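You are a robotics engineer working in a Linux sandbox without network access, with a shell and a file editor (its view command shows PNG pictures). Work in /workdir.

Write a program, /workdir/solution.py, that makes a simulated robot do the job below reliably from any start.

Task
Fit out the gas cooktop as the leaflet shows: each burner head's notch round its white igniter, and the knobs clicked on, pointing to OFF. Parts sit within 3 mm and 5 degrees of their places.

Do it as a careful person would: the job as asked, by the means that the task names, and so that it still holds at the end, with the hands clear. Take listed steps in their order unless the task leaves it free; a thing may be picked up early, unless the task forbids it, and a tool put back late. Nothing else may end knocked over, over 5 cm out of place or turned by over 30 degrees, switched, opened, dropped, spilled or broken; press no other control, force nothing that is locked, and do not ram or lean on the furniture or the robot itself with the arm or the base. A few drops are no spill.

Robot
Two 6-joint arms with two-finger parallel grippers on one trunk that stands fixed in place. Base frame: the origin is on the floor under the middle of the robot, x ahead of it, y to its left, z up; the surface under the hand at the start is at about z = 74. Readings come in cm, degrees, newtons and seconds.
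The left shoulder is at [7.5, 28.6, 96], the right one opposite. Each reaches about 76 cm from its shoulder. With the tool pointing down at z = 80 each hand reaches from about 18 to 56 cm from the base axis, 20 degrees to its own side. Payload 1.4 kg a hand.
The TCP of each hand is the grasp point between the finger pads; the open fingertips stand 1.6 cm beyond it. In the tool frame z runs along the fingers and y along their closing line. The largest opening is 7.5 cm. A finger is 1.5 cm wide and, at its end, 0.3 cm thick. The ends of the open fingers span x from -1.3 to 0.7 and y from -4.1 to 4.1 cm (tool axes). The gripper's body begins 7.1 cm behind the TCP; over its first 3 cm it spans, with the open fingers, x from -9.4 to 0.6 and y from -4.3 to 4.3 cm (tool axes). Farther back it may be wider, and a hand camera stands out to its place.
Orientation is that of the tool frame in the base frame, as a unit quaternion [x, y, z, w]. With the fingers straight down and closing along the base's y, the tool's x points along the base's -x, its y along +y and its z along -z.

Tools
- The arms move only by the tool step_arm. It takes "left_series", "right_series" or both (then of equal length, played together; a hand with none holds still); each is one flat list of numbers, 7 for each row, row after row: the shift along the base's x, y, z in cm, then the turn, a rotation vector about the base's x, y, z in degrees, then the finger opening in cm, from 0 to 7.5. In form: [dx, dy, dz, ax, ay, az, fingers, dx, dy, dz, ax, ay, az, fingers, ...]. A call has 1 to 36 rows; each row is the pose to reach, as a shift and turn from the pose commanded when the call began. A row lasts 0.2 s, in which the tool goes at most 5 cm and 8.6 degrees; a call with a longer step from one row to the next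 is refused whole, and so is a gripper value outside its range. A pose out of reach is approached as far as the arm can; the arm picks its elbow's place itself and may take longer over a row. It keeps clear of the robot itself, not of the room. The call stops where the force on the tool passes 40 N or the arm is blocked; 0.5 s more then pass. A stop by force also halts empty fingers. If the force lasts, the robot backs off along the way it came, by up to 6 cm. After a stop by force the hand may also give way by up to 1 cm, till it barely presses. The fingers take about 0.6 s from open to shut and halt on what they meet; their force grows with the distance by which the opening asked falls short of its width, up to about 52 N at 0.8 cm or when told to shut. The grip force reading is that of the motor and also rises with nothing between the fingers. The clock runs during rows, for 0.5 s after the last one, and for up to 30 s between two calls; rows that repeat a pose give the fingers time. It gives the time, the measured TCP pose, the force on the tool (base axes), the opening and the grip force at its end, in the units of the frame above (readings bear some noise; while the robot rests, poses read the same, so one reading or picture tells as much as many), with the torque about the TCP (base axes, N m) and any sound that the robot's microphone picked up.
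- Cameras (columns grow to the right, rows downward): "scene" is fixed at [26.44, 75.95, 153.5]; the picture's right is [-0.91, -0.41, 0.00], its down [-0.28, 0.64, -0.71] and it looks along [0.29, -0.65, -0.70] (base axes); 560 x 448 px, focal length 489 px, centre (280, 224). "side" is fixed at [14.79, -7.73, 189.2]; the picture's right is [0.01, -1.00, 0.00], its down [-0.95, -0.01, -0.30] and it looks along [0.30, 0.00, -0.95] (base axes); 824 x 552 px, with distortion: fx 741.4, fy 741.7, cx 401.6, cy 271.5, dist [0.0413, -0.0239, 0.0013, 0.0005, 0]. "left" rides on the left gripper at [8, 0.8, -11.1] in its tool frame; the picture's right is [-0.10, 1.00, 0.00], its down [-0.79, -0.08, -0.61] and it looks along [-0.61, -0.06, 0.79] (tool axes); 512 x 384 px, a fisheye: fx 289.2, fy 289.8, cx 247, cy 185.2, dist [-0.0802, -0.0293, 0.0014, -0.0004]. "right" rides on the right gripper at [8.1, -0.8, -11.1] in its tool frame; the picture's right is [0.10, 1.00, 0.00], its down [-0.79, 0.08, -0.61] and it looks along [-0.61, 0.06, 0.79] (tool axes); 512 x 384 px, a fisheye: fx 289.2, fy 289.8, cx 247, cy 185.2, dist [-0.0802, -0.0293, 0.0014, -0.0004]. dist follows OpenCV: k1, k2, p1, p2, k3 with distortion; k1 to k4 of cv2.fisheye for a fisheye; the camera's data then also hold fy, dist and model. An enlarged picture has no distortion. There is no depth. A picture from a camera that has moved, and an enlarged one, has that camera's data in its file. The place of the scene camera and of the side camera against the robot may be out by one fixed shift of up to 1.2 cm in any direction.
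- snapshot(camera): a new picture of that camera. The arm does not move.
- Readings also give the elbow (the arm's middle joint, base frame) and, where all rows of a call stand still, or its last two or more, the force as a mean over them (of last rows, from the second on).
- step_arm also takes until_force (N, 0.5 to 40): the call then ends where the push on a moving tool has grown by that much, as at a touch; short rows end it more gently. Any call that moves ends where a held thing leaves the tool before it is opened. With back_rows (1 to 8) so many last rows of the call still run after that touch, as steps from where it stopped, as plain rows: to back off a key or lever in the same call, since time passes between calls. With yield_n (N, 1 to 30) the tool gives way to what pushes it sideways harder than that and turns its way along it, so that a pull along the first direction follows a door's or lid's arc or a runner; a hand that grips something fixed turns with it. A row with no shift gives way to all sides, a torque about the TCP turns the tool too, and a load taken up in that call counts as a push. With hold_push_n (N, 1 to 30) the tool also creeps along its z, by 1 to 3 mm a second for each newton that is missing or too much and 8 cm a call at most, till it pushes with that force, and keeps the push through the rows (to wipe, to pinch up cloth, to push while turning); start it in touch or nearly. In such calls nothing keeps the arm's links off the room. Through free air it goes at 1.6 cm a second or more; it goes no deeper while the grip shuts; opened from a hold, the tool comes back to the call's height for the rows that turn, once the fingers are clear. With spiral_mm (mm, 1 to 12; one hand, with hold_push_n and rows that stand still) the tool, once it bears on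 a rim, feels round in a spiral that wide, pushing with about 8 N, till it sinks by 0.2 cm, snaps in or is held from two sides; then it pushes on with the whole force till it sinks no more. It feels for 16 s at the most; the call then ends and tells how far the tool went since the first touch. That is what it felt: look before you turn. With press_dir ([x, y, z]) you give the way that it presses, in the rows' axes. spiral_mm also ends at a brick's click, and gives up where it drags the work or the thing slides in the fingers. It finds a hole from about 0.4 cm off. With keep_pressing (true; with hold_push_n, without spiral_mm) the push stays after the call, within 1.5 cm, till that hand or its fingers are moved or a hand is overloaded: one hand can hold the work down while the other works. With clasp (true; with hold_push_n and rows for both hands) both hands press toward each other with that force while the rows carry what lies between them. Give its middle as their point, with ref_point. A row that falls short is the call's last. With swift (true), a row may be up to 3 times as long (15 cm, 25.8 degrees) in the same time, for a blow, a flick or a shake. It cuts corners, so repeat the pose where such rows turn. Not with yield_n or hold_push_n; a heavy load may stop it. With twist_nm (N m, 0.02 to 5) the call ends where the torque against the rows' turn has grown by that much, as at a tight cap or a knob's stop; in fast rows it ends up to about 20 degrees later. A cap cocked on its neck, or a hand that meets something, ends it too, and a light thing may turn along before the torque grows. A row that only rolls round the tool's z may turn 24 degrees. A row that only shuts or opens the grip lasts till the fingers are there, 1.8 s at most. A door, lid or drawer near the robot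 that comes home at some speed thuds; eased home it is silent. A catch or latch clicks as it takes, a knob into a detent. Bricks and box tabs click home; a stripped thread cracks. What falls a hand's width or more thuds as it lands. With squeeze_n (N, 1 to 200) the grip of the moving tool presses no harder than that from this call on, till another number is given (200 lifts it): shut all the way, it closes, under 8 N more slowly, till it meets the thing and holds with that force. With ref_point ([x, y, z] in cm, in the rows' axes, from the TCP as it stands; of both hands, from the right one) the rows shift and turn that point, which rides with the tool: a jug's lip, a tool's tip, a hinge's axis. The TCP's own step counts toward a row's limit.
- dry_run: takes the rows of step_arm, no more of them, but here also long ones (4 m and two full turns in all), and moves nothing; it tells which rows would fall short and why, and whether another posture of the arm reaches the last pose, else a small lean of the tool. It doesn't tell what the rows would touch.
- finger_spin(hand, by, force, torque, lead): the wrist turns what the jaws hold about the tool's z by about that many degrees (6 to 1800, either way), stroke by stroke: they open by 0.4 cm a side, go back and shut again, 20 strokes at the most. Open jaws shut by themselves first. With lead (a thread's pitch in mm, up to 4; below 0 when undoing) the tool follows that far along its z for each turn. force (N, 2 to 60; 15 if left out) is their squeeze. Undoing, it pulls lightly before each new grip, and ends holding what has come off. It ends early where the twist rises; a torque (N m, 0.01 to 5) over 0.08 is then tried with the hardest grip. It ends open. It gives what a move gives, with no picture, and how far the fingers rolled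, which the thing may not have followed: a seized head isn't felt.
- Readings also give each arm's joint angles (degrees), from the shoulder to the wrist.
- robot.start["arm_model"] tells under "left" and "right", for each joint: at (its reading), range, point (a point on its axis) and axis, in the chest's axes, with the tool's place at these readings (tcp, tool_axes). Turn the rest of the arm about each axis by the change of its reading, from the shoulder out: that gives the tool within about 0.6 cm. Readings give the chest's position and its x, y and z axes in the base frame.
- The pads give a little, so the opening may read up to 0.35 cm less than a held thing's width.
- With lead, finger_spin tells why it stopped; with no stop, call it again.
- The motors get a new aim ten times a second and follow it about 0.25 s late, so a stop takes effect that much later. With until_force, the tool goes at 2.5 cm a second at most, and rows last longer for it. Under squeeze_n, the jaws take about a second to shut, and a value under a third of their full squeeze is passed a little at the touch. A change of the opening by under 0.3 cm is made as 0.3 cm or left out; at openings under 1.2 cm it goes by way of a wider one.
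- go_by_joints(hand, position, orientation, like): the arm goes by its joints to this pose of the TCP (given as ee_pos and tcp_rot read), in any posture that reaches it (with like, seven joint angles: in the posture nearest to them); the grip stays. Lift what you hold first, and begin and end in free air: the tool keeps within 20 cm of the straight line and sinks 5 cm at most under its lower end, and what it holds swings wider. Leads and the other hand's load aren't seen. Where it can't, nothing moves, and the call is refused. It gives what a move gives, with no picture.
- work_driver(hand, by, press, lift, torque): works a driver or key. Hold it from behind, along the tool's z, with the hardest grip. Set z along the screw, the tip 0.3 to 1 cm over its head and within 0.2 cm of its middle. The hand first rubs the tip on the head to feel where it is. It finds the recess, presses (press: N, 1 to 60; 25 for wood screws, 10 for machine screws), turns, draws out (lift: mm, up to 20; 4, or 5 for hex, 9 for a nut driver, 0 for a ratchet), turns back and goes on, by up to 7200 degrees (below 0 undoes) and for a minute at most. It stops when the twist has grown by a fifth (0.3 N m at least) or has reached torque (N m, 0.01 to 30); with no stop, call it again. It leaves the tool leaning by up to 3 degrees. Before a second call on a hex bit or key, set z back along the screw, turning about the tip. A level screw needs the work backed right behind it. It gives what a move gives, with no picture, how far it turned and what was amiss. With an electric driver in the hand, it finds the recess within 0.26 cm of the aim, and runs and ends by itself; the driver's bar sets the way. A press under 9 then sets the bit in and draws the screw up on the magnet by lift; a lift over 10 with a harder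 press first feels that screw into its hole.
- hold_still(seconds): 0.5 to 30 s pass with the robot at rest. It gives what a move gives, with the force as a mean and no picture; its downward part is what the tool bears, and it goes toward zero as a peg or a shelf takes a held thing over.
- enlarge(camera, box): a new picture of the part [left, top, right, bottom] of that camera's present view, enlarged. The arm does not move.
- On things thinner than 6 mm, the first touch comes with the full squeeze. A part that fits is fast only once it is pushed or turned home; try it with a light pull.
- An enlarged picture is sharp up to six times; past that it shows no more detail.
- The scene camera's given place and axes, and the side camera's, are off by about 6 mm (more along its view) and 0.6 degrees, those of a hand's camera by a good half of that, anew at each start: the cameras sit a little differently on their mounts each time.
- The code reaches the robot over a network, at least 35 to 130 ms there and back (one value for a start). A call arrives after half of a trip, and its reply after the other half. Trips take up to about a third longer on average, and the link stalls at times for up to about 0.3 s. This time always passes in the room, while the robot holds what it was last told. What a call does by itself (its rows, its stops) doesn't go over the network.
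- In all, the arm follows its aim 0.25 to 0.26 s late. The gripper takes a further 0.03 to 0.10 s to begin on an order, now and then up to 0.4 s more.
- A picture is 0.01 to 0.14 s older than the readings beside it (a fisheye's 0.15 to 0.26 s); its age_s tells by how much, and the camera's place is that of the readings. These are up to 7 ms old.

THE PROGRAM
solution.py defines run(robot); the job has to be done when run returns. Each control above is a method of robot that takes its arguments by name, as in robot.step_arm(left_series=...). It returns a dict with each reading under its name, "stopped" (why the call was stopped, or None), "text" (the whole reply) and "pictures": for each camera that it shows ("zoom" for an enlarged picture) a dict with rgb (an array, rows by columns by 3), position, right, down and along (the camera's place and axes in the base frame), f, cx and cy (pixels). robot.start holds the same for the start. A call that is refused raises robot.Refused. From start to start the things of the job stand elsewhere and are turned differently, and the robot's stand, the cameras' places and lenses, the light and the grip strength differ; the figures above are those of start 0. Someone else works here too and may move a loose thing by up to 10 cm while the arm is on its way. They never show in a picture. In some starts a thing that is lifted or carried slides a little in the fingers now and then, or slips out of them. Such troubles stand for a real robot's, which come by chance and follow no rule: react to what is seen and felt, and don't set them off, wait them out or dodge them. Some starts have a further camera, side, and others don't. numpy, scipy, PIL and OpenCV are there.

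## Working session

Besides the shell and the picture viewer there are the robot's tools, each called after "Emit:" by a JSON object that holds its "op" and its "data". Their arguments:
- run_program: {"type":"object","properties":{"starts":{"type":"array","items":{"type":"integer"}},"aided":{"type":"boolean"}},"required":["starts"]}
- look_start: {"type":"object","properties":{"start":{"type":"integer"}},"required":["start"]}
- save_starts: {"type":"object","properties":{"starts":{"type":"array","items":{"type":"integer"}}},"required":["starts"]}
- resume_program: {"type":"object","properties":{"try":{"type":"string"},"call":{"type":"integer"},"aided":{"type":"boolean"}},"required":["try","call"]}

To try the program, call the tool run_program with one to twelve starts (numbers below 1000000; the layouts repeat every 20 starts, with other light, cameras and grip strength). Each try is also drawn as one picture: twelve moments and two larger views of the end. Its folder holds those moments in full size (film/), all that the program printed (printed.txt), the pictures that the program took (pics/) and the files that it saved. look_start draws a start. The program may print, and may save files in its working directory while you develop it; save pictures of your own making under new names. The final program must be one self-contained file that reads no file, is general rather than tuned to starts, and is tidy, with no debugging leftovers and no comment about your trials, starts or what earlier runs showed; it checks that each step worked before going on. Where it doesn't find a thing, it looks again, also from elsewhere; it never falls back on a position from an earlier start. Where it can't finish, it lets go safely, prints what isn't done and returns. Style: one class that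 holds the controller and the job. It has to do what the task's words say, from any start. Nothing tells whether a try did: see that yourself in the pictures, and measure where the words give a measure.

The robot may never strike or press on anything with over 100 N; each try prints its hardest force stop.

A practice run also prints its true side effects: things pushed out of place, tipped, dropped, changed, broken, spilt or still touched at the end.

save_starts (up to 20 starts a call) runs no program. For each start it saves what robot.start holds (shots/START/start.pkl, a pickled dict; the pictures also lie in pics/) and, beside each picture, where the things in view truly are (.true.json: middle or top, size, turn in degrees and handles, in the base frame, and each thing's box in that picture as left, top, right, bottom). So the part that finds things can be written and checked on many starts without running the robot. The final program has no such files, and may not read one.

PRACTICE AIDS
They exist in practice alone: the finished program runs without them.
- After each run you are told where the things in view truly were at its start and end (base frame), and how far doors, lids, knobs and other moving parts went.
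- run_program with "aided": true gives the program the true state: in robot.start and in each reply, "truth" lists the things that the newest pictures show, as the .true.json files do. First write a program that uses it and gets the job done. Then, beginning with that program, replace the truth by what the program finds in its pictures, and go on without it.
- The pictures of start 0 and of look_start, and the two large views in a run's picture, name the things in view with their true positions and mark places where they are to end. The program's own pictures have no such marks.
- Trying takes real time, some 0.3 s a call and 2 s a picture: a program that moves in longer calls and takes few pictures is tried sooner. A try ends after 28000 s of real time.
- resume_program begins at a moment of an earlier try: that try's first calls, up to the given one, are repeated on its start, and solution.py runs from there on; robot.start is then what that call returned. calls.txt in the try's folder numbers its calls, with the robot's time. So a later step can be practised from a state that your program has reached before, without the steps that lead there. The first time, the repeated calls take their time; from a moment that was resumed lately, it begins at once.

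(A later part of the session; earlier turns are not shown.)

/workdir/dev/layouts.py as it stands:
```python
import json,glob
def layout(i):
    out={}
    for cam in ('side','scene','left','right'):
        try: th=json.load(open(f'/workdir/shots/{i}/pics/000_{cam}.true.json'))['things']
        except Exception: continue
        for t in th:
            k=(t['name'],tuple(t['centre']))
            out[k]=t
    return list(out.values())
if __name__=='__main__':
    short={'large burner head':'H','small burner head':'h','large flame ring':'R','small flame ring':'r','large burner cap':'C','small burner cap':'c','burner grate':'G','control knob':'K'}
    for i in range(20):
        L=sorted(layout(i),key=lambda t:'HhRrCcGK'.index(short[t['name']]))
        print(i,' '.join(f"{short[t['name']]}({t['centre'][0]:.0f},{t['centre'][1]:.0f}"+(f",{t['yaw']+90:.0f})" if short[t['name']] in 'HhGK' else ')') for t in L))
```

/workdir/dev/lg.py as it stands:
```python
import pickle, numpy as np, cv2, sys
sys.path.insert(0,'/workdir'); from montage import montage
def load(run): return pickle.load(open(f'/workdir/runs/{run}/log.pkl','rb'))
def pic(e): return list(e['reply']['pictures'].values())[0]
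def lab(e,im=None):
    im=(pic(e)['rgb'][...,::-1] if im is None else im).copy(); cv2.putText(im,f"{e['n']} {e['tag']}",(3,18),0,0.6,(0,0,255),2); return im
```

```bash
cd /workdir && cat src/e_models.py src/d_vision.py
```

```text
# ---------------------------------------------------------------------------------------------
# The cooktop, its parts and its surroundings
#
# The cooktop's frame lies on its plate, between the burners, with x to the back and y to the
# left. A part's frame lies at the middle of its foot and is parallel to the cooktop's when the
# part is in place. Obstacles are upright blocks: rows of x, y, half length, half width, corner
# radius and top.
# ---------------------------------------------------------------------------------------------

TABLE = 74.0
PLATE = 3.6
BURNERS = {"large": (10.0, 0.0), "small": (-10.0, 0.6)}    # y, and by how much its radii are less
STEMS = [(-12.35, 4.5), (-12.35, -4.5)]
FEET = list(itertools.product((7.4, -7.4), repeat=2))


def make_kind(name, shape, width, height, grips, blocks=None, yaws=None):
    """A kind of part.

    grips: (x, y, fingertip height, cost) of the places where the fingers take it.
    yaws: the turns in which it fits its seat; any turn will do if left out.
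    """
    return SimpleNamespace(name=name, shape=shape, width=width, height=height, grips=grips,
                           yaws=yaws, is_round=blocks is None,
                           blocks=np.array(blocks or [(0, 0, 0, 0, width / 2, height)], float))


def head_kind(size):
    less = BURNERS[size][1]
    rim, boss, root, half = 2.8 - less, 2.0 - less, 2.2 - less, 0.45
    mouth = np.sqrt(rim ** 2 - half ** 2)
    notch = [(-mouth, half), (-root, half), (-root, -half), (-mouth, -half)]
    lines = [((*a, z), (*b, z)) for a, b in zip(notch, notch[1:]) for z in (1, 2)]
    lines += [((*corner, 1), (*corner, 2)) for corner in notch]
    profile = [(0, 0), (0.77, 0), (0.91, 0.14), (0.91, 1), (rim - 0.04, 1), (rim, 1.04),
               (rim, 1.95), (rim - 0.05, 2), (boss, 2), (boss, 2.35), (boss - 0.15, 2.5), (0, 2.5)]
    shape = make_shape([(0, 0, profile)], lines=lines, notch=(root, half))
    return make_kind(size + " burner head", shape, 2 * rim, 2.5, [(0, 0, 0.7, 0)], yaws=[0])


def ring_kind(size):
    rim, bore = np.array([2.7, 2.065]) - BURNERS[size][1]
    profile = [(bore, 0.1), (bore + 0.1, 0), (rim, 0), (rim, 1.25), (rim - 0.05, 1.3),
               (bore + 0.1, 1.3), (bore, 1.2), (bore, 0.1)]
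    return make_kind(size + " flame ring", make_shape([(0, 0, profile)]), 2 * rim, 1.3,
                     [(0, 0, 0.3, 0)])


def cap_kind(size):
    rim, plug = np.array([2.85, 2.01]) - BURNERS[size][1]
    profile = [(0, 0), (plug - 0.15, 0), (plug, 0.15), (plug, 0.6), (rim - 0.05, 0.6), (rim, 0.65),
               (rim, 1.2), (rim - 0.2, 1.4), (0, 1.4)]
    return make_kind(size + " burner cap", make_shape([(0, 0, profile)]), 2 * rim, 1.4,
                     [(0, 0, 0.4, 0)])


def knob_kind():
    profile = [(0, 0), (1.8, 0), (1.8, 1.25), (1.67, 1.39), (1.7, 1.45), (1.7, 2.2), (1.5, 2.4),
               (0, 2.4)]
    pointer = [(x, y, 2.436) for x, y in ((0.09, 0.145), (1.52, 0.145), (1.52, -0.145), (0.09, -0.145))]
    shape = make_shape([(0, 0, profile)], lines=polygon_edges(pointer))
    grips = [(0, 0, 0.35, 0), (0, 0, 1.3, 2), (0.15, 0, 1.65, 6), (0.4, 0, 1.85, 12), (0.5, 0, 2, 25)]
    return make_kind("control knob", shape, 3.6, 2.4, grips, yaws=[0])


def grate_kind():
    quarter = [((7.03, -7.77, 1.0), (7.77, 7.77, 1.81)), ((7.03, -0.314, 1.81), (7.77, 0.314, 5.69)),
               ((1.84, -0.314, 4.81), (7.77, 0.314, 5.69))]
    boxes = [np.array(box) @ np.round(turn(UP * yaw)) for box in quarter for yaw in range(0, 360, 90)]
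    feet = [(x, y, [(0, 0), (0.3, 0), (0.39, 0.1), (0.39, 1.0)]) for x, y in FEET]
    shape = make_shape(feet, [box_corners(*box) for box in boxes],
                       [edge for box in boxes for edge in box_edges(*box)])
    grips = [(-2.4, 0, 4.55, 0), (-4.6, 0, 4.55, 1.5), (-6.9, 0, 4.3, 4),
             (-4.2, 7.4, 0.65, 9), (-4.2, -7.4, 0.65, 9)]
    blocks = [(0, 0, 7.8, 7.8, 0, 1.8), (0, 0, 7.8, 0.3, 0, 5.8), (0, 0, 0.3, 7.8, 0, 5.8)]
    return make_kind("burner grate", shape, 0.63, 5.8, grips, blocks, [0, 90, 180, 270])


def cooktop_kind(with_plate):
    """The cooktop; its plate's rounded border helps to find it but would blur a close fit."""
    lathes, lines, blocks = [], [], [(-3, 0, 12.05, 19.95, 0, 0), (-3, 0, 11.5, 19.4, 0, 0.2)]
    cup = [(0.95, 0), (0.95, 0.36), (0.735, 0.36), (0.55, 0.18), (0.55, 0)]
    for y, less in BURNERS.values():
        lathes += [(0, y, [(4 - less, 0.02), (1.99 - less, 0.02), (1.99 - less, 1.05),
                           (1.95 - less, 1.09), (1.17, 1.09), (0.97, 0.89), (0.97, 0.02)]),
                   (less - 2.6, y, [(0.247, 0.02), (0.247, 1.89), (0.14, 2), (0, 2)])]
        lathes += [(x, y + aside, cup) for x, aside in FEET]
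        blocks += [(0, y, 0, 0, 2 - less, 1.1), (less - 2.6, y, 0, 0, 0.25, 2)]
    for x, y in STEMS:
        lathes.append((x, y, [(0.36, 0), (0.36, 1.38), (0, 1.38)]))
        lines.append(((x + 0.24, y - 0.26, 1.38), (x + 0.24, y + 0.26, 1.38)))
        lines += polygon_edges([(-10.22, y + 0.43, 0), (-9.47, y, 0), (-10.22, y - 0.43, 0)])
        blocks.append((x, y, 0, 0, 0.4, 1.4))
    if with_plate:
        lines += polygon_edges([(-15.05, 19.95, 0), (9.05, 19.95, 0), (9.05, -19.95, 0),
                                (-15.05, -19.95, 0)])
    return make_kind("cooktop", make_shape(lathes, lines=lines), 40, 2, [], blocks)


def strip_kind():
    box = (-1.8, -7, 0), (1.8, 7, 1.1)
    lines = box_edges(*box)
    for y in (4.2, -4.2):
        lines += polygon_edges(list(0.98 * RING + [0, y, 1.1]))
    return make_kind("wooden strip", make_shape(solids=[box_corners(*box)], lines=lines), 14, 1.1,
                     [], [(0, 0, 1.8, 7, 0, 1.1)], [0, 180])


def leaflet_kind():
    """The leaflet with the borders of its panels; it leans back from its frame's y axis."""
    slope = turn([0, 30, 0])
    lines = polygon_edges([(0, 21.2, 0), (0, 21.2, 30), (0, -21.2, 30), (0, -21.2, 0)])
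    lines += [((0, y, 0.8), (0, y, 27)) for y in np.linspace(-20.25, 20.25, 5)]
    lines += [((0, -20.25, z), (0, 20.25, z)) for z in (0.8, 13.9, 27)]
    steps = [(up * slope[0, 2] + 6, 0, 6, 21.2, 0, (up + 3) * slope[2, 2]) for up in range(0, 30, 3)]
    return make_kind("leaflet", make_shape(lines=np.array(lines) @ slope.T), 42.4, 26, [], steps)


COOKTOP, COOKTOP_OUTLINE = cooktop_kind(False), cooktop_kind(True)
COOKTOP_BODY = make_shape(solids=[box_corners((-15, -19.9, -0.5), (9, 19.9, -0.15))])
STRIP, LEAFLET, KNOB, GRATE = strip_kind(), leaflet_kind(), knob_kind(), grate_kind()
HEADS, RINGS, CAPS = ({size: make(size) for size in BURNERS}
                      for make in (head_kind, ring_kind, cap_kind))
ROUND_KINDS = [*HEADS.values(), *RINGS.values(), *CAPS.values(), KNOB]

# ---------------------------------------------------------------------------------------------
# Fitting shapes to pictures
# ---------------------------------------------------------------------------------------------

YAWS = np.arange(0, 360, 2.0)
CLEAR = 0.5    # the share of its edges by which a thing is seen beyond doubt


def camera_frame(picture):
    axes = np.column_stack([picture["right"], picture["down"], picture["along"]])
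    return pose(picture["position"], Rotation.from_matrix(axes).as_matrix())


def make_view(picture, frame, screens=()):
    """Prepare an undistorted picture for fitting; screens are (shape, pose) pairs in the way."""
    rgb = np.asarray(picture["rgb"])
    return SimpleNamespace(rgb=rgb, frame=frame, f=picture["f"], size=np.array(rgb.shape[1::-1]),
                           centre=np.array([picture["cx"], picture["cy"]]) - 0.5,
                           screens=list(screens), cache={})


def gradients(view):
    """Colour gradients, in units of the weakest edge worth trusting."""
    if "gradients" not in view.cache:
        tone = view.rgb.astype(np.float32)
        level = cv2.GaussianBlur(tone.mean(2), (0, 0), 6)[..., None] + 20
        tone = cv2.GaussianBlur(tone, (0, 0), 0.8)
        gx, gy = (cv2.Sobel(tone, cv2.CV_32F, *order, scale=1 / 8) / level
                  for order in ((1, 0), (0, 1)))
        grain = np.percentile(np.sqrt((gx * gx + gy * gy).sum(2))[::3, ::3], 40)
        floor = np.float32(max(0.02, 3.5 * grain))
        view.cache["gradients"] = gx / floor, gy / floor
    return view.cache["gradients"]


def project(view, points):
    local = apply(inverse(view.frame), points)
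    return local[..., :2] / np.maximum(local[..., 2:], 1e-3) * view.f + view.centre


def sight_lines(view, pixels):
    flat = (np.asarray(pixels, float) - view.centre) / view.f
    rays = np.concatenate([flat, np.ones_like(flat[..., :1])], -1) @ view.frame[:3, :3].T
    return rays / norm(rays)[..., None]


def along_sight(view, point, height):
    """Where the line of sight through a point reaches a height."""
    eye = view.frame[:3, 3]
    return eye + (point - eye) * (height - eye[2]) / (point[2] - eye[2])


def screened(view, points):
    """Tell for each point whether one of the view's screens hides it."""
    result = np.zeros(len(points), bool)
    for shape, frame in view.screens:
        back = inverse(frame)
        result |= hidden(shape, apply(back, points), apply(back, view.frame[:3, 3]))
    return result


def visible_edges(view, shape, frame, spacing=5.0, border=3):
    """Points and tangents (in the shape's frame) of the edges that the view should show."""
    eye = apply(inverse(frame), view.frame[:3, 3])
    points, tangents = edge_samples(shape, eye, 1 / view.f, spacing)
    placed = apply(frame, points)
    pixels = project(view, placed)
    keep = np.all((pixels > border) & (pixels < view.size - 1 - border), 1)
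    keep &= (placed - view.frame[:3, 3]) @ view.frame[:3, 2] > 3
    keep[keep] = ~hidden(shape, points[keep], eye)
    keep[keep] = ~screened(view, placed[keep])
    return points[keep], tangents[keep]


def edge_pixels(view, frame, points, tangents):
    """Picture positions and unit normals of edge samples."""
    pixels = project(view, apply(frame, points))
    along = project(view, apply(frame, points + 0.01 * tangents)) - pixels
    return pixels, along[:, ::-1] * [1, -1] / np.maximum(norm(along), 1e-9)[:, None]


def edge_rates(view, frame, points, normals):
    """How fast edge samples move along their normals as the shape shifts and turns (in rad)."""
    to_camera = inverse(view.frame) @ frame
    local = apply(to_camera, points)
    slope = np.c_[normals, -np.sum(normals * local[:, :2], 1) / local[:, 2]]
    slope = slope * view.f / local[:, 2:] @ to_camera[:3, :3]
    return np.c_[slope, np.cross(points, slope)]


def edges_along(view, pixels, normals, span):
    """Rightly oriented edges at each pixel within `span` along each normal.

    Gives their exact offsets and how clear they are (0 to 1; 0 where there is none).
    """
    offsets = np.arange(-span - 1, span + 2.0)
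    grid = (pixels[:, None] + normals[:, None] * offsets[:, None]).astype(np.float32)
    gx, gy = (cv2.remap(part, grid, None, cv2.INTER_LINEAR) for part in gradients(view))
    nx, ny = normals[:, None, :1], normals[:, None, 1:]
    strength = norm(gx * nx + gy * ny) - 1.2 * norm(gy * nx - gx * ny)
    before, here, after = strength[:, :-2], strength[:, 1:-1], strength[:, 2:]
    clarity = np.where((here >= before) & (here > after) & (here > 0.3), here / (abs(here) + 1), 0)
    bend = np.minimum(before + after - 2 * here, -1e-6)
    return offsets[1:-1] + np.clip(0.5 * (before - after) / bend, -0.5, 0.5), clarity


def nearest_edges(view, pixels, normals, reach):
    """Offset along each normal to the likeliest edge, and how clear that edge is."""
    offsets, clarity = edges_along(view, pixels, normals, int(np.ceil(2.5 * reach)))
    pick = np.arange(len(pixels)), np.argmax(clarity * np.exp(-0.5 * (offsets / reach) ** 2), 1)
    return offsets[pick], clarity[pick]


def edge_support(view, shape, frame, spacing=5.0):
    """For each edge sample that should show, how well the picture bears it out (0 to 1)."""
    points, tangents = visible_edges(view, shape, frame, spacing)
    if len(points) == 0:
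        return np.zeros(0)
    offset, clarity = nearest_edges(view, *edge_pixels(view, frame, points, tangents), 1.0)
    return np.minimum(1.5 * clarity, 1) * np.exp(-0.5 * (offset / 0.9) ** 2)


def deviation(prior, frame):
    away = inverse(prior) @ frame
    return np.r_[away[:3, 3], np.radians(turn_of(away[:3, :3]))]


def stiffness_of(doubt):
    return 1 / np.r_[doubt[:3], np.radians(doubt[3:])] ** 2


def stepped(frame, step):
    return frame @ pose(step[:3], turn(np.degrees(step[3:])))


def refine(view, shape, start, prior, doubt, reaches=(4, 2.5, 1.5, 1.0)):
    """Fit a shape's pose to the nearest edges of a view.

    The fit begins at `start` and is held near `prior` by `doubt`: the expected errors along
    (cm) and about (degrees) the shape's own axes.
    """
    frame, stiffness = start, stiffness_of(doubt)
    for reach in reaches:
        points, tangents = visible_edges(view, shape, frame)
        for _ in range(3 if len(points) else 0):
            pixels, normals = edge_pixels(view, frame, points, tangents)
            offset, clarity = nearest_edges(view, pixels, normals, reach)
            rates = edge_rates(view, frame, points, normals)
            weight = (clarity / (1 + (offset / (0.6 * reach)) ** 2) / reach) ** 2
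            frame = stepped(frame, np.linalg.solve(
                np.diag(stiffness) + rates.T @ (rates * weight[:, None]),
                rates.T @ (weight * offset) - stiffness * deviation(prior, frame)))
    support = edge_support(view, shape, frame)
    return SimpleNamespace(pose=frame, score=support.sum() / max(len(support), 25),
                           count=support.sum())


def settle(view, shape, start, prior, doubt, reach):
    """Search at random, ever more narrowly, among poses that move the edges by some `reach` pixels."""
    points, tangents = visible_edges(view, shape, start, 8.0)
    if len(points) < 8:
        return start
    pixels, normals = edge_pixels(view, start, points, tangents)
    rates, stiffness = edge_rates(view, start, points, normals), stiffness_of(doubt)
    span = int(3 * reach)
    support = np.minimum(1.5 * edges_along(view, pixels, normals, span)[1], 1)
    support = np.pad(support, ((0, 0), (1, 1)))
    rows = np.arange(len(points)) * support.shape[1] + span + 1.5
    random, steps, away = np.random.default_rng(0), np.zeros((1, 6)), deviation(prior, start)
    for size, keep in zip(reach * np.array([1, 0.6, 0.35, 0.2]), (40, 20, 10, 1)):
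        slack = max(size / 3.5, 1)
        near = np.max([np.roll(support, by, 1) * np.exp(-0.5 * (by / slack) ** 2)
                       for by in range(-int(2 * slack), int(2 * slack) + 1)], 0).ravel()
        scatter = np.linalg.inv(4 * rates.T @ rates / len(points) / size ** 2 + np.diag(stiffness))
        draws = random.normal(size=(1500, 6)) @ np.linalg.cholesky(scatter).T
        steps = np.vstack([steps, draws + steps[random.integers(len(steps), size=len(draws))]])
        scores = near[(np.clip(steps @ rates.T, -span - 1, span + 1) + rows).astype(int)].mean(1)
        steps = steps[np.argsort(0.002 * (away + steps) ** 2 @ stiffness - scores)[:keep]]
    return stepped(start, steps[0])


def convincing(fit, guess):
    """A weak fit, as of a dark part in shadow, counts only where the part was expected."""
    return fit.score > CLEAR or (fit.score > 0.33 and pose_distance(fit.pose, guess) < 0.5)


def merit(fit):
    """Rewards a fit for the edges that it explains and charges it for those that are missing."""
    return fit.count * (1 - 0.5 / max(fit.score, 0.01))


def orientation_field(view, shrink):
    """Edge directions in a reduced picture, as doubled-angle vectors; clear edges all count alike."""
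    if "edges" not in view.cache:
        gx, gy = gradients(view)
        xx, yy, xy = (gx * gx).sum(2), (gy * gy).sum(2), (gx * gy).sum(2)
        angle, strength = np.arctan2(2 * xy, xx - yy) / 2, np.sqrt(xx + yy)
        across = np.dstack([np.cos(angle), np.sin(angle)])
        grid = np.dstack(np.meshgrid(*map(np.arange, view.size))).astype(np.float32)
        flanks = [cv2.remap(strength, grid + side * across, None, cv2.INTER_LINEAR) for side in (1, -1)]
        crest = strength >= np.maximum(*flanks)
        view.cache["edges"] = np.dstack([xx - yy, 2 * xy]) * (crest / (xx + yy + 1.5))[..., None]
    if shrink not in view.cache:
        field = cv2.GaussianBlur(view.cache["edges"], (0, 0), 0.8 * shrink) * 2.5 * shrink
        field = field[shrink // 2::shrink, shrink // 2::shrink]
        view.cache[shrink] = field / np.maximum(norm(field), 1)[..., None]
    return view.cache[shrink]


def slide_match(view, pixels, normals, reach, shrink, peaks=1):
    """Slide edge samples over the picture by up to `reach` pixels; give the best (score, shift)."""
    span = int(reach / shrink) + 1
    field = orientation_field(view, shrink)
    cells = np.round((pixels - shrink // 2) / shrink).astype(int)
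    keep = np.all((cells > -span) & (cells < np.array(field.shape[1::-1]) + span), 1)
    if keep.sum() < 12:
        return []
    cells, normals = cells[keep] + 2 * span, normals[keep]
    low, high = cells.min(0), cells.max(0) + 1
    template = np.zeros((*(high - low)[::-1], 2), np.float32)
    template[cells[:, 1] - low[1], cells[:, 0] - low[0]] = np.c_[
        normals[:, 0] ** 2 - normals[:, 1] ** 2, 2 * normals.prod(1)]
    field = cv2.copyMakeBorder(field, *[2 * span] * 4, cv2.BORDER_CONSTANT)
    window = field[low[1] - span:high[1] + span, low[0] - span:high[0] + span]
    scores = cv2.matchTemplate(window, template, cv2.TM_CCORR) * keep.mean() / np.sum(template ** 2)
    found = []
    for _ in range(peaks):
        _, score, _, place = cv2.minMaxLoc(scores)
        cv2.circle(scores, place, 5, -1.0, -1)
        found.append((score, (np.array(place) - span) * shrink))
    return found


def find(view, shape, guess, doubt, tries=40):
    """Fit a shape that may lie well off the guess: by some 2.5 times the doubt.

    Outlines of varied distance and orientation are slid over the view, and the best are followed up.
    """
    doubt, eye = np.asarray(doubt, float), view.frame[:3, 3]
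    sight = apply(guess, shape.middle) - eye
    reach = 2.5 * doubt[:3].max() * view.f / min(norm(sight), 40) + 6
    reach = min(reach, 0.35 * view.size.min())
    shrink = int(np.clip(reach / 20, 2, 5))
    points, tangents = visible_edges(view, shape, guess, 2.0 * shrink, -reach / 2)
    draws = np.random.default_rng(0).normal(size=(tries if len(points) else 0, 6)) * doubt
    matches = []
    for draw in draws * np.linspace(0, 1, len(draws))[:, None] ** 0.3 * 1.3:
        frame = guess @ pose(draw[:3], turn(draw[3:]))
        pixels, normals = edge_pixels(view, frame, points, tangents)
        middle = pixels.mean(0)
        for score, shift in slide_match(view, pixels, normals, reach, shrink):
            rotation = swing(*sight_lines(view, [middle, middle + shift]))
            matches.append((score, pose(eye - rotation @ eye, rotation) @ frame))
    starts, outlines = [], []
    for _, frame in sorted(matches, key=lambda match: -match[0]):
        outline = project(view, apply(frame, points))
        if len(starts) < 7 and all(norm(outline - other).mean() > 2 * shrink for other in outlines):
            starts.append(frame)
            outlines.append(outline)
    fits = []
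    for start in starts[:2] + [guess] + starts[2:]:
        start = settle(view, shape, start, guess, doubt, 3 * shrink)
        fits.append(refine(view, shape, start, guess, doubt))
        fits.sort(key=lambda fit: -fit.score)
        if len(fits) > 1 and fits[1].score > max(0.6, fits[0].score - 0.01):
            return fits[0]
    start = settle(view, shape, fits[0].pose, guess, doubt, 4 * shrink)
    return max(fits[0], refine(view, shape, start, guess, doubt), key=lambda fit: fit.score)


def plan_view(view, centre, half_size, scale):
    """Redraw a picture as seen straight down from its camera, at `scale` pixels per cm."""
    eye = view.frame[:3, 3]
    size = int(2 * half_size * scale)
    picture = {"rgb": np.zeros((size, size, 3)), "f": scale * (eye[2] - centre[2]),
               "cx": size / 2 - scale * (centre[0] - eye[0]),
               "cy": size / 2 + scale * (centre[1] - eye[1])}
    plan = make_view(picture, pose(eye, np.diag([1.0, -1.0, -1.0])))
    rays = sight_lines(plan, np.dstack(np.meshgrid(np.arange(size), np.arange(size))))
    grid = project(view, eye + 100 * rays).astype(np.float32)
    plan.rgb = cv2.remap(view.rgb, grid, None, cv2.INTER_LINEAR, borderMode=cv2.BORDER_REPLICATE)
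    return plan


def scan(plan, shape, frame, reach, peaks):
    """The likeliest (score, pose) of a shape within `reach` cm, sideways, of a pose."""
    points, tangents = visible_edges(plan, shape, frame, 3.0, -plan.size[0])
    scale = plan.f / (plan.frame[2, 3] - apply(frame, shape.middle)[2])
    matches = slide_match(plan, *edge_pixels(plan, frame, points, tangents), reach * scale, 2, peaks)
    return [(score, shifted(frame, np.r_[shift * [1, -1] / scale, 0])) for score, shift in matches]


def support_all_round(view, shape, frame, points, tangents):
    """For each of YAWS and each edge sample: whether it should show, and how well it does."""
    rotations = Rotation.from_rotvec(YAWS[:, None] * UP, degrees=True).as_matrix()
    eyes = np.repeat(apply(inverse(frame), view.frame[:3, 3]) @ rotations, len(points), 0)
    shown = ~hidden(shape, np.tile(points, (len(YAWS), 1)), eyes)
    points, tangents = ((vectors @ rotations.transpose(0, 2, 1)).reshape(-1, 3)
                        for vectors in (points, tangents))
    shown &= ~screened(view, apply(frame, points))
    reach = max(1.2, 0.05 * view.f / norm(frame[:3, 3] - view.frame[:3, 3]))
    offset, clarity = nearest_edges(view, *edge_pixels(view, frame, points, tangents), reach)
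    support = np.minimum(1.5 * clarity, 1) * np.exp(-0.5 * (offset / reach) ** 2) * shown
    return shown.reshape(len(YAWS), -1), support.reshape(len(YAWS), -1)


def rim_gaps(view, shape, frame):
    """For each of YAWS, the evidence that the rim breaks off where the notch would then be."""
    _, _, radius, z = shape.circles[shape.circles[:, 2] > shape.notch[0]].T
    whole = SimpleNamespace(**{**vars(shape), "notch": None})
    shown, support = support_all_round(view, whole, frame, np.c_[-radius, 0 * z, z],
                                       np.tile([0.0, 1.0, 0.0], (len(z), 1)))
    half = int(np.degrees(np.arcsin(shape.notch[1] / radius.max())) / YAWS[1])
    shown, support = (np.mean([np.roll(each, by, 0) for by in range(1 - half, half)], 0)
                      for each in (shown, support))
    flanks = np.minimum(*(np.roll(support, side * (2 * half + 1), 0) for side in (1, -1)))
    return 8 * np.sum(0.6 * flanks * shown - support, 1)


def best_yaw(view, shape, frame):
    """Turn a round shape to where its notch or pointer shows; give that pose and the evidence."""
    along = shape.lines[:, 1] - shape.lines[:, 0]
    index, share = spread(norm(along), 0.1, 2)
    points = shape.lines[index, 0] + along[index] * share[:, None]
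    shown, support = support_all_round(view, shape, frame, points, along[index])
    evidence = np.sum(support - 0.4 * shown, 1)
    if shape.notch:
        evidence += rim_gaps(view, shape, frame)
    yaw = YAWS[np.argmax(evidence)]
    rival = evidence[np.abs(wrap(YAWS - yaw)) > 30].max()
    return frame @ level_pose((0, 0, 0), yaw), evidence.max() - max(rival, 0)
```

```bash
cd /workdir && cat dev/tail.py; cat dev/nt.sh; cat dev/tplan.py; cat dev/env.py; ls runs/020_start203 | head
```

```text
# ================= DEV HARNESS =================
import pickle as _pk, time as _tm, traceback as _tb, functools as _ft
np.set_printoptions(precision=2,suppress=True,linewidth=200)
_D=SimpleNamespace(depth=0,n=0,job=None,truth=[],fits=[],t0=_tm.time(),f=None)
def _say(*a):
    if _D.f is None: _D.f=open('notes.txt','a')
    print(f'[{_D.n}]'+' '*_D.depth,*a,file=_D.f,flush=True)
def _P(F):
    if F is None: return 'None'
    if F[2,2]<-0.2: return f"T({F[0,3]:.2f},{F[1,3]:.2f},{F[2,3]:.2f} h{np.degrees(np.arctan2(-F[0,1],F[1,1])):.1f} t{180-lean_of(F):.1f})"
    return f"({F[0,3]:.2f},{F[1,3]:.2f},{F[2,3]:.2f} y{yaw_of(F):.1f} l{lean_of(F):.1f})"
def _A(a):
    if isinstance(a,np.ndarray) and a.shape==(4,4): return _P(a)
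    if a is ROUGH: return 'ROUGH'
    if a is FINE: return 'FINE'
    if isinstance(a,SimpleNamespace):
        if hasattr(a,'cost'): return f'move {a.cost:.1f}'+(f' {a.hand} {_P(a.part.pose@a.grasp)} -> {_P(a.goal@a.grasp)} final={a.final}' if np.isfinite(a.cost) else '')
        if hasattr(a,'kind'): return a.kind.name
        if hasattr(a,'name'): return a.name
        return 'ns'
    if isinstance(a,(float,np.floating)): return f'{a:.2f}'
    if isinstance(a,list): return f'[{len(a)}]'
    return str(a)
class _Rob:
    def __init__(s,r): s._r=r; s.start=r.start; s.Refused=r.Refused
    def __getattr__(s,name):
        fn=getattr(s._r,name)
        def call(**kw):
            r=fn(**kw); _D.n+=1
            if r.get('truth'): _D.truth=r['truth']
            if name=='enlarge' and _D.n<4: _say('enlarge keys',list(r))
            if name not in('enlarge','snapshot'):
                h='left' if 'left_series' in kw or kw.get('hand')=='left' else 'right'
                rows=np.reshape(kw.get(h+'_series',[0]*7),(-1,7))
                extra=[l for l in r['text'].split('\n') if l.strip() and not l.startswith(('left_','right_','chest','clock','truth')) and 'joints allow' not in l]
                p0=np.array(_D.job.reading[h+'_ee_pos']); 
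                if h+'_ee_pos' in r: _say(f" ~{h[0]} n{len(rows)} d{rows[-1,:3]} r{norm(rows[-1,3:6]):.1f} got{np.array(r[h+'_ee_pos'])-p0} F{np.array(r[h+'_contact_force'])} w{r[h+'_gripper_width']}/{r[h+'_finger_force']}",{k:v for k,v in kw.items() if 'series' not in k} or '',r['stopped'] or '',' | '.join(extra)[:300])
            return r
        return call
def _wrap(name,enter=True):
    fn=getattr(CooktopJob,name)
    def w(self,*a,**k):
        if enter: _say(name,*map(_A,a)); _D.depth+=1
        try: r=fn(self,*a,**k)
        except Exception as e:
            if not getattr(e,'told',0): _say('!! TROUBLE in',name,e,'' if type(e) is RuntimeError else _tb.format_exc()); e.told=1
            raise
        finally:
            if enter: _D.depth-=1
        if name=='correct_arm':
            e=self.arm_error[a[0]]; _say(' err',e[:3,3],turn_of(e[:3,:3]))
        elif name=='sight_held':
            G=inverse(self.held.grasp); _say(' held',_P(self.held_pose()),'in tool',G[:3,3],G[:3,2],_T(self.held))
        elif name=='examine': _say('examine',a[0],_A(a[1]),_P(a[2]),'->',r and (_P(r.pose),round(r.score,2),_T(a[1],r.pose)))
        elif name in('insert','set_down'): _say(' =>',[(p.kind.name,_P(p.pose),bool(p.seat),_T(p)) for p in self.parts if p is _D.last])
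        elif name=='unconfirmed':
            if r: _say('unconfirmed',[(p.kind.name,_P(p.pose),p.lost) for p in r])
        elif r is not None and name not in('photograph',): _say(' ->' if enter else name,_A(r))
        if name=='approach': _D.last=a[1]
        return r
    setattr(CooktopJob,name,w)
def _T(part,F=None):
    F=part.pose if F is None else F
    if part is _D.job.held: F=_D.job.held_pose()
    if F is None: return ''
    c=apply(F,part.kind.shape.middle); T=[t for t in _D.truth if t['name']==part.kind.name]
    if not T: return ''
    t=min(T,key=lambda t:norm(c-t['centre']))
    return f"truth{np.array(t['centre'])-c} y{wrap(t['yaw']+90):.0f} l{t['tilt']}"
for _n in 'calibrate_camera register locate_leaflet survey search check_table check_seats approach pick set_down insert line_up lower sink release press_home recover fill travel give_up_held'.split():
    if hasattr(CooktopJob,_n): _wrap(_n)
for _n in 'correct_arm sight_held examine next_move unconfirmed carry'.split(): _wrap(_n,False)
_NAMES={id(k.shape):k.name for k in ROUND_KINDS+[GRATE,STRIP,LEAFLET,COOKTOP,COOKTOP_OUTLINE]}
_photo=CooktopJob.photograph
def _ph(self,*a,**k):
    v=_photo(self,*a,**k); v.n=_D.n; return v
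CooktopJob.photograph=_ph
def _rec(views,shape,guess,doubt,tries,f):
    nm=_NAMES.get(id(shape),'fingers')
    scr=lambda v:[(_NAMES.get(id(s)) or s,F) for s,F in v.screens]
    _D.fits.append(dict(n=_D.n,name=nm,views=[dict(n=v.n,frame=v.frame,f=v.f,centre=v.centre,screens=scr(v)) for v in views],guess=guess,doubt=np.array(doubt),tries=tries,fit=f,truth=_D.truth,shape=shape if nm=='fingers' else None))
    return nm
_find=find
def find(view,shape,guess,doubt,tries=40):
    t=_tm.time(); f=_find(view,shape,guess,doubt,tries); nm=_rec([view],shape,guess,doubt,tries,f)
    d=inverse(guess)@f.pose
    _say(f' find {nm} s{f.score:.2f} c{f.count:.0f} d{d[:3,3]} r{turn_of(d[:3,:3]).round(1)} {_tm.time()-t:.1f}s')
    return f
_by=best_yaw
def best_yaw(view,shape,frame):
    F,e=_by(view,shape,frame); _say(f' yaw {yaw_of(inverse(frame)@F):.0f} ev{e:.1f}'); return F,e
def run(robot):
    import os; _say(os.getcwd())
    _D.start=int(os.getcwd().split('start')[-1].split('_')[0]); rob=_Rob(robot)
    if 200<=_D.start<400:
        rob.start=dict(robot.start); rob.start['pictures']={k:v for k,v in robot.start['pictures'].items() if k!='side'}
    job=_D.job=CooktopJob(rob)
    if 300<=_D.start<400: job.room_cameras=[]
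    try: DEV(job) if 'DEV' in globals() else job.run()
    except Exception: _say(_tb.format_exc()); print(_tb.format_exc()[-300:])
    finally:
        _pk.dump(_D.fits,open('fits.pkl','wb'))
        _pk.dump(dict(cooktop=job.cooktop.pose,leaflet=job.leaflet.pose,strip=job.strip.pose,parts=[p.pose for p in job.parts]),open('state.pkl','wb'))
        _say('END',f'{_tm.time()-_D.t0:.0f}s real, cpu {_tm.process_time():.0f}s')
#!/bin/bash
# nt.sh run from to : compact notes
awk -v a=$2 -v b=$3 '{n=substr($1,2)+0; if(n>=a&&n<=b)print}' /workdir/runs/$1/notes.txt | sed 's/ *\(left\|right\) joints allow.*//; s/large /L/g; s/small /s/g; s/burner //g; s/flame //g; s/control //g; s/  */ /g; s/\[ /[/g' | grep -v ' yaw 0 ev[0-9][0-9]' | cut -c1-${4:-170}
exec(open('/workdir/dev/env.py').read())
from layouts import layout
def hob_of(i,st):
    # cooktop and leaflet from the raw start pictures
    fn=f'/workdir/tmp/hobs_{i}.pkl'
    if os.path.exists(fn): return pickle.load(open(fn,'rb'))
    res=[];lv=[]
    for cam in('side','scene'):
        p=dict(st['pictures'][cam])
        if 'dist' in p:
            K=np.array([[p['f'],0,p['cx']],[0,p['fy'],p['cy']],[0,0,1]]); p['rgb']=cv2.undistort(p['rgb'],K,np.array(p['dist']))
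        v=make_view(p,camera_frame(p)); c=np.array([60,0,TABLE+PLATE]); pl=plan_view(v,c,42,7)
        m=max(scan(pl,COOKTOP_OUTLINE.shape,level_pose(c,0),20,1),key=lambda m:m[0])
        f=find(v,COOKTOP_OUTLINE.shape,m[1],[1,1,1.0,.5,.5,1],20); res.append((f.score,f.pose,v))
    H=max(res,key=lambda r:r[0]+(0.2 if r is res[0] else 0))[1]; H=level_pose((*H[:2,3],77.4),0)
    for sc,P,v in res:
        v.frame=H@inverse(P)@v.frame
        f=find(v,LEAFLET.shape,H@pose((13,0,-PLATE)),[2.5,2,.1,.3,.5,5],80); lv.append(f)
    f=max(lv,key=lambda f:f.score); print('   leaflet',[round(f.score,2) for f in lv],(f.pose-H)[:3,3],round(yaw_of(f.pose)))
    pickle.dump((H,f.pose),open(fn,'wb')); return H,f.pose
def make_job(i):
    st=pickle.load(open(f'/workdir/shots/{i}/start.pkl','rb'))
    j=CooktopJob(SimpleNamespace(start=st,Refused=KeyError)); j.cooktop.pose,j.leaflet.pose=hob_of(i,st); j.cooktop.pose[2,3]=TABLE+PLATE; j.strip.pose=j.cooktop.pose@pose((-12,31.5,-PLATE))
    for t in layout(i):
        p=next(p for p in j.parts if p.kind.name==t['name'] and p.pose is None); p.pose=level_pose((*t['centre'][:2],74),t['yaw']+90)
    return j
def desc(F): return f"({F[0,3]:.0f},{F[1,3]:.0f} h{np.degrees(np.arctan2(-F[0,1],F[1,1])):.0f} t{180-lean_of(F):.0f})"
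if __name__=='__main__':
  for i in map(int,sys.argv[1:]):
    j=make_job(i); t=time.time(); out=[]
    for seat in j.seats:
        for k in range(5):
            m=j.next_move(seat)
            if m is None: out.append(f'{seat.kind.name}: IMPOSSIBLE'); break
            out.append(f"{m.part.kind.name[:1]+m.part.kind.name.split()[-1][0].upper()}:{m.hand[0]}{m.cost:.0f}t{180-lean_of(m.grasp):.0f}z{m.grasp[2,3]:.0f}"+('' if m.final else f'>({m.goal[0,3]:.0f},{m.goal[1,3]:.0f})'))
            m.part.pose=m.goal
            if m.final: m.part.seat=seat; break
            m.part.set_downs+=1
    print(i,j.cooktop.pose[:2,3].round(),f'{time.time()-t:.0f}s',' '.join(out),flush=True)
import sys,glob,time,pickle,os
sys.path.insert(0,'/workdir/dev'); sys.path.insert(0,'/workdir')
for _f in sorted(glob.glob('/workdir/src/*.py')): exec(compile(open(_f).read(),_f,'exec'))
from lg import *
np.set_printoptions(precision=2,suppress=True,linewidth=170)
def draw(view,shape,frame,im=None,col=(0,0,255),z=1):
    if im is None: im=cv2.resize(np.ascontiguousarray(view.rgb[...,::-1]),None,fx=z,fy=z,interpolation=cv2.INTER_CUBIC)
    p,t=visible_edges(view,shape,frame,4)
    for u in project(view,apply(frame,p)):
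        x,y=np.round((u+0.5)*z-0.5).astype(int); im[y:y+1+(z>1),x:x+1+(z>1)]=col
    return im
def text(im,s,y=16,col=(0,255,255)):
    cv2.putText(im,s,(3,y),0,0.55,(0,0,0),3); cv2.putText(im,s,(3,y),0,0.55,col,1); return im
calls.txt
film
film.png
fits.pkl
notes.txt
pics
printed.txt
solution.py
state.pkl
```

```bash
cd /workdir && dev/nt.sh 020_start203 68 82 170 | head -70
```

```text
[68] ~l n3 d[0. 0. 3.47] r0.0 got[0.15 -0.07 3.13] F[-0.6 -0.2 -0.5] w7.26/0.1 
[69] find Lhead s0.74 c405 d[0.03 -0.06 0.14] r[-0. -0.2 0.1] 0.8s
[69] find cooktop s0.84 c213 d[0. -0.05 0.15] r[-0. -0.1 -0.1] 0.2s
[69] err [-1.34 0.16 -0.72] [0.69 5.23 -0.4 ]
[69] => [('Lhead', '(56.57,22.66,77.68 y0.6 l0.2)', True, 'truth[0.93 0.44 -0.03] y0 l0')]
[69] fill shead
[69] check_table
[70] next_move move 1.3 left T(26.38,46.73,76.37 h106.0 t35.0) -> T(56.17,2.78,80.04 h-19.5 t35.0) final=True
[70] approach left shead T(-0.54,0.20,2.37 h-20.0 t35.0)
[71] ~l n2 d[0. 0. 0.] r0.0 got[0.04 -0.02 0.08] F[-0.5 1.2 -0.3] w6.08/0.1 
[71] travel left T(26.38,46.73,76.37 h106.0 t35.0)
[72] ~l n2 d[0. 0. 1.41] r0.0 got[-0.06 0.05 1.29] F[1.6 1. 0.5] w6.08/0.1 
[73] ~l n25 d[-25.69 22.41 -0.21] r141.6 got[-25.63 22.29 0.02] F[0.5 0.2 0.2] w6.08/0.0 
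[74] ~l n5 d[-4.87 0.47 -0.06] r23.7 got[-4.9 0.52 -0.02] F[-1.2 -0.1 0.8] w6.08/0.0 
[75] ~l n3 d[-0.03 0.07 -4.02] r0.2 got[-0.04 0.05 -3.86] F[0. 0.1 0.5] w6.08/0.1 
[76] find shead s0.75 c280 d[2.93 3.67 0.14] r[-3.2 -5.6 -4. ] 0.5s
[76] !! TROUBLE in approach the shead is not where it was 
[76] recover
[76] check_table
[77] unconfirmed [('shead', '(26.22,47.28,74.00 y126.0 l0.0)', True)]
[77] travel left T(14.00,58.00,97.00 h70.0 t0.0)
[78] ~l n13 d[-12.74 11.67 17.6 ] r50.1 got[-12.78 11.8 17.56] F[0.6 -0.7 -0.2] w6.08/0.0 
[78] unconfirmed [('shead', '(26.22,47.28,74.00 y126.0 l0.0)', True)]
[78] survey scene [1] [1]
[80] find shead s0.76 c179 d[0.14 0.1 -0.01] r[0.1 -0. 0. ] 0.2s
[80] yaw 122 ev27.5
[80] find Lhead s0.30 c89 d[-0.62 -0.12 0.02] r[-0.5 -0.2 0. ] 0.2s
[80] yaw -68 ev-0.8
[80] find Lring s0.24 c72 d[-0.07 0.14 0.02] r[-0.4 0. 0. ] 0.1s
[80] find sring s0.39 c85 d[-0.16 0.33 0.03] r[-0.9 0. -0. ] 0.1s
[80] find Lcap s0.30 c55 d[0.46 0.35 0. ] r[-0.2 -0.2 0. ] 0.1s
[80] find scap s0.48 c70 d[0.09 -0.16 -0.03] r[0.2 0.2 0. ] 0.1s
[80] find knob s0.35 c64 d[-0.41 0.08 0.03] r[-0.5 0.3 -0. ] 0.1s
[80] yaw 66 ev-3.4
[80] examine scene shead (18.75,41.58,74.00 y0.0 l0.0) -> ('(18.89,41.66,74.00 y121.2 l0.0)', np.float64(0.79), 'truth[1.11 0.54 -0.05] y120 l0')
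[80] -> [0]
[80] !! TROUBLE in carry no shead is within reach for the s
[80] recover
[80] check_table
[81] !! TROUBLE in carry no shead is within reach for the s
[81] recover
[81] check_table
[82] !! TROUBLE in carry no shead is within reach for the s
[82] recover
[82] check_table
```

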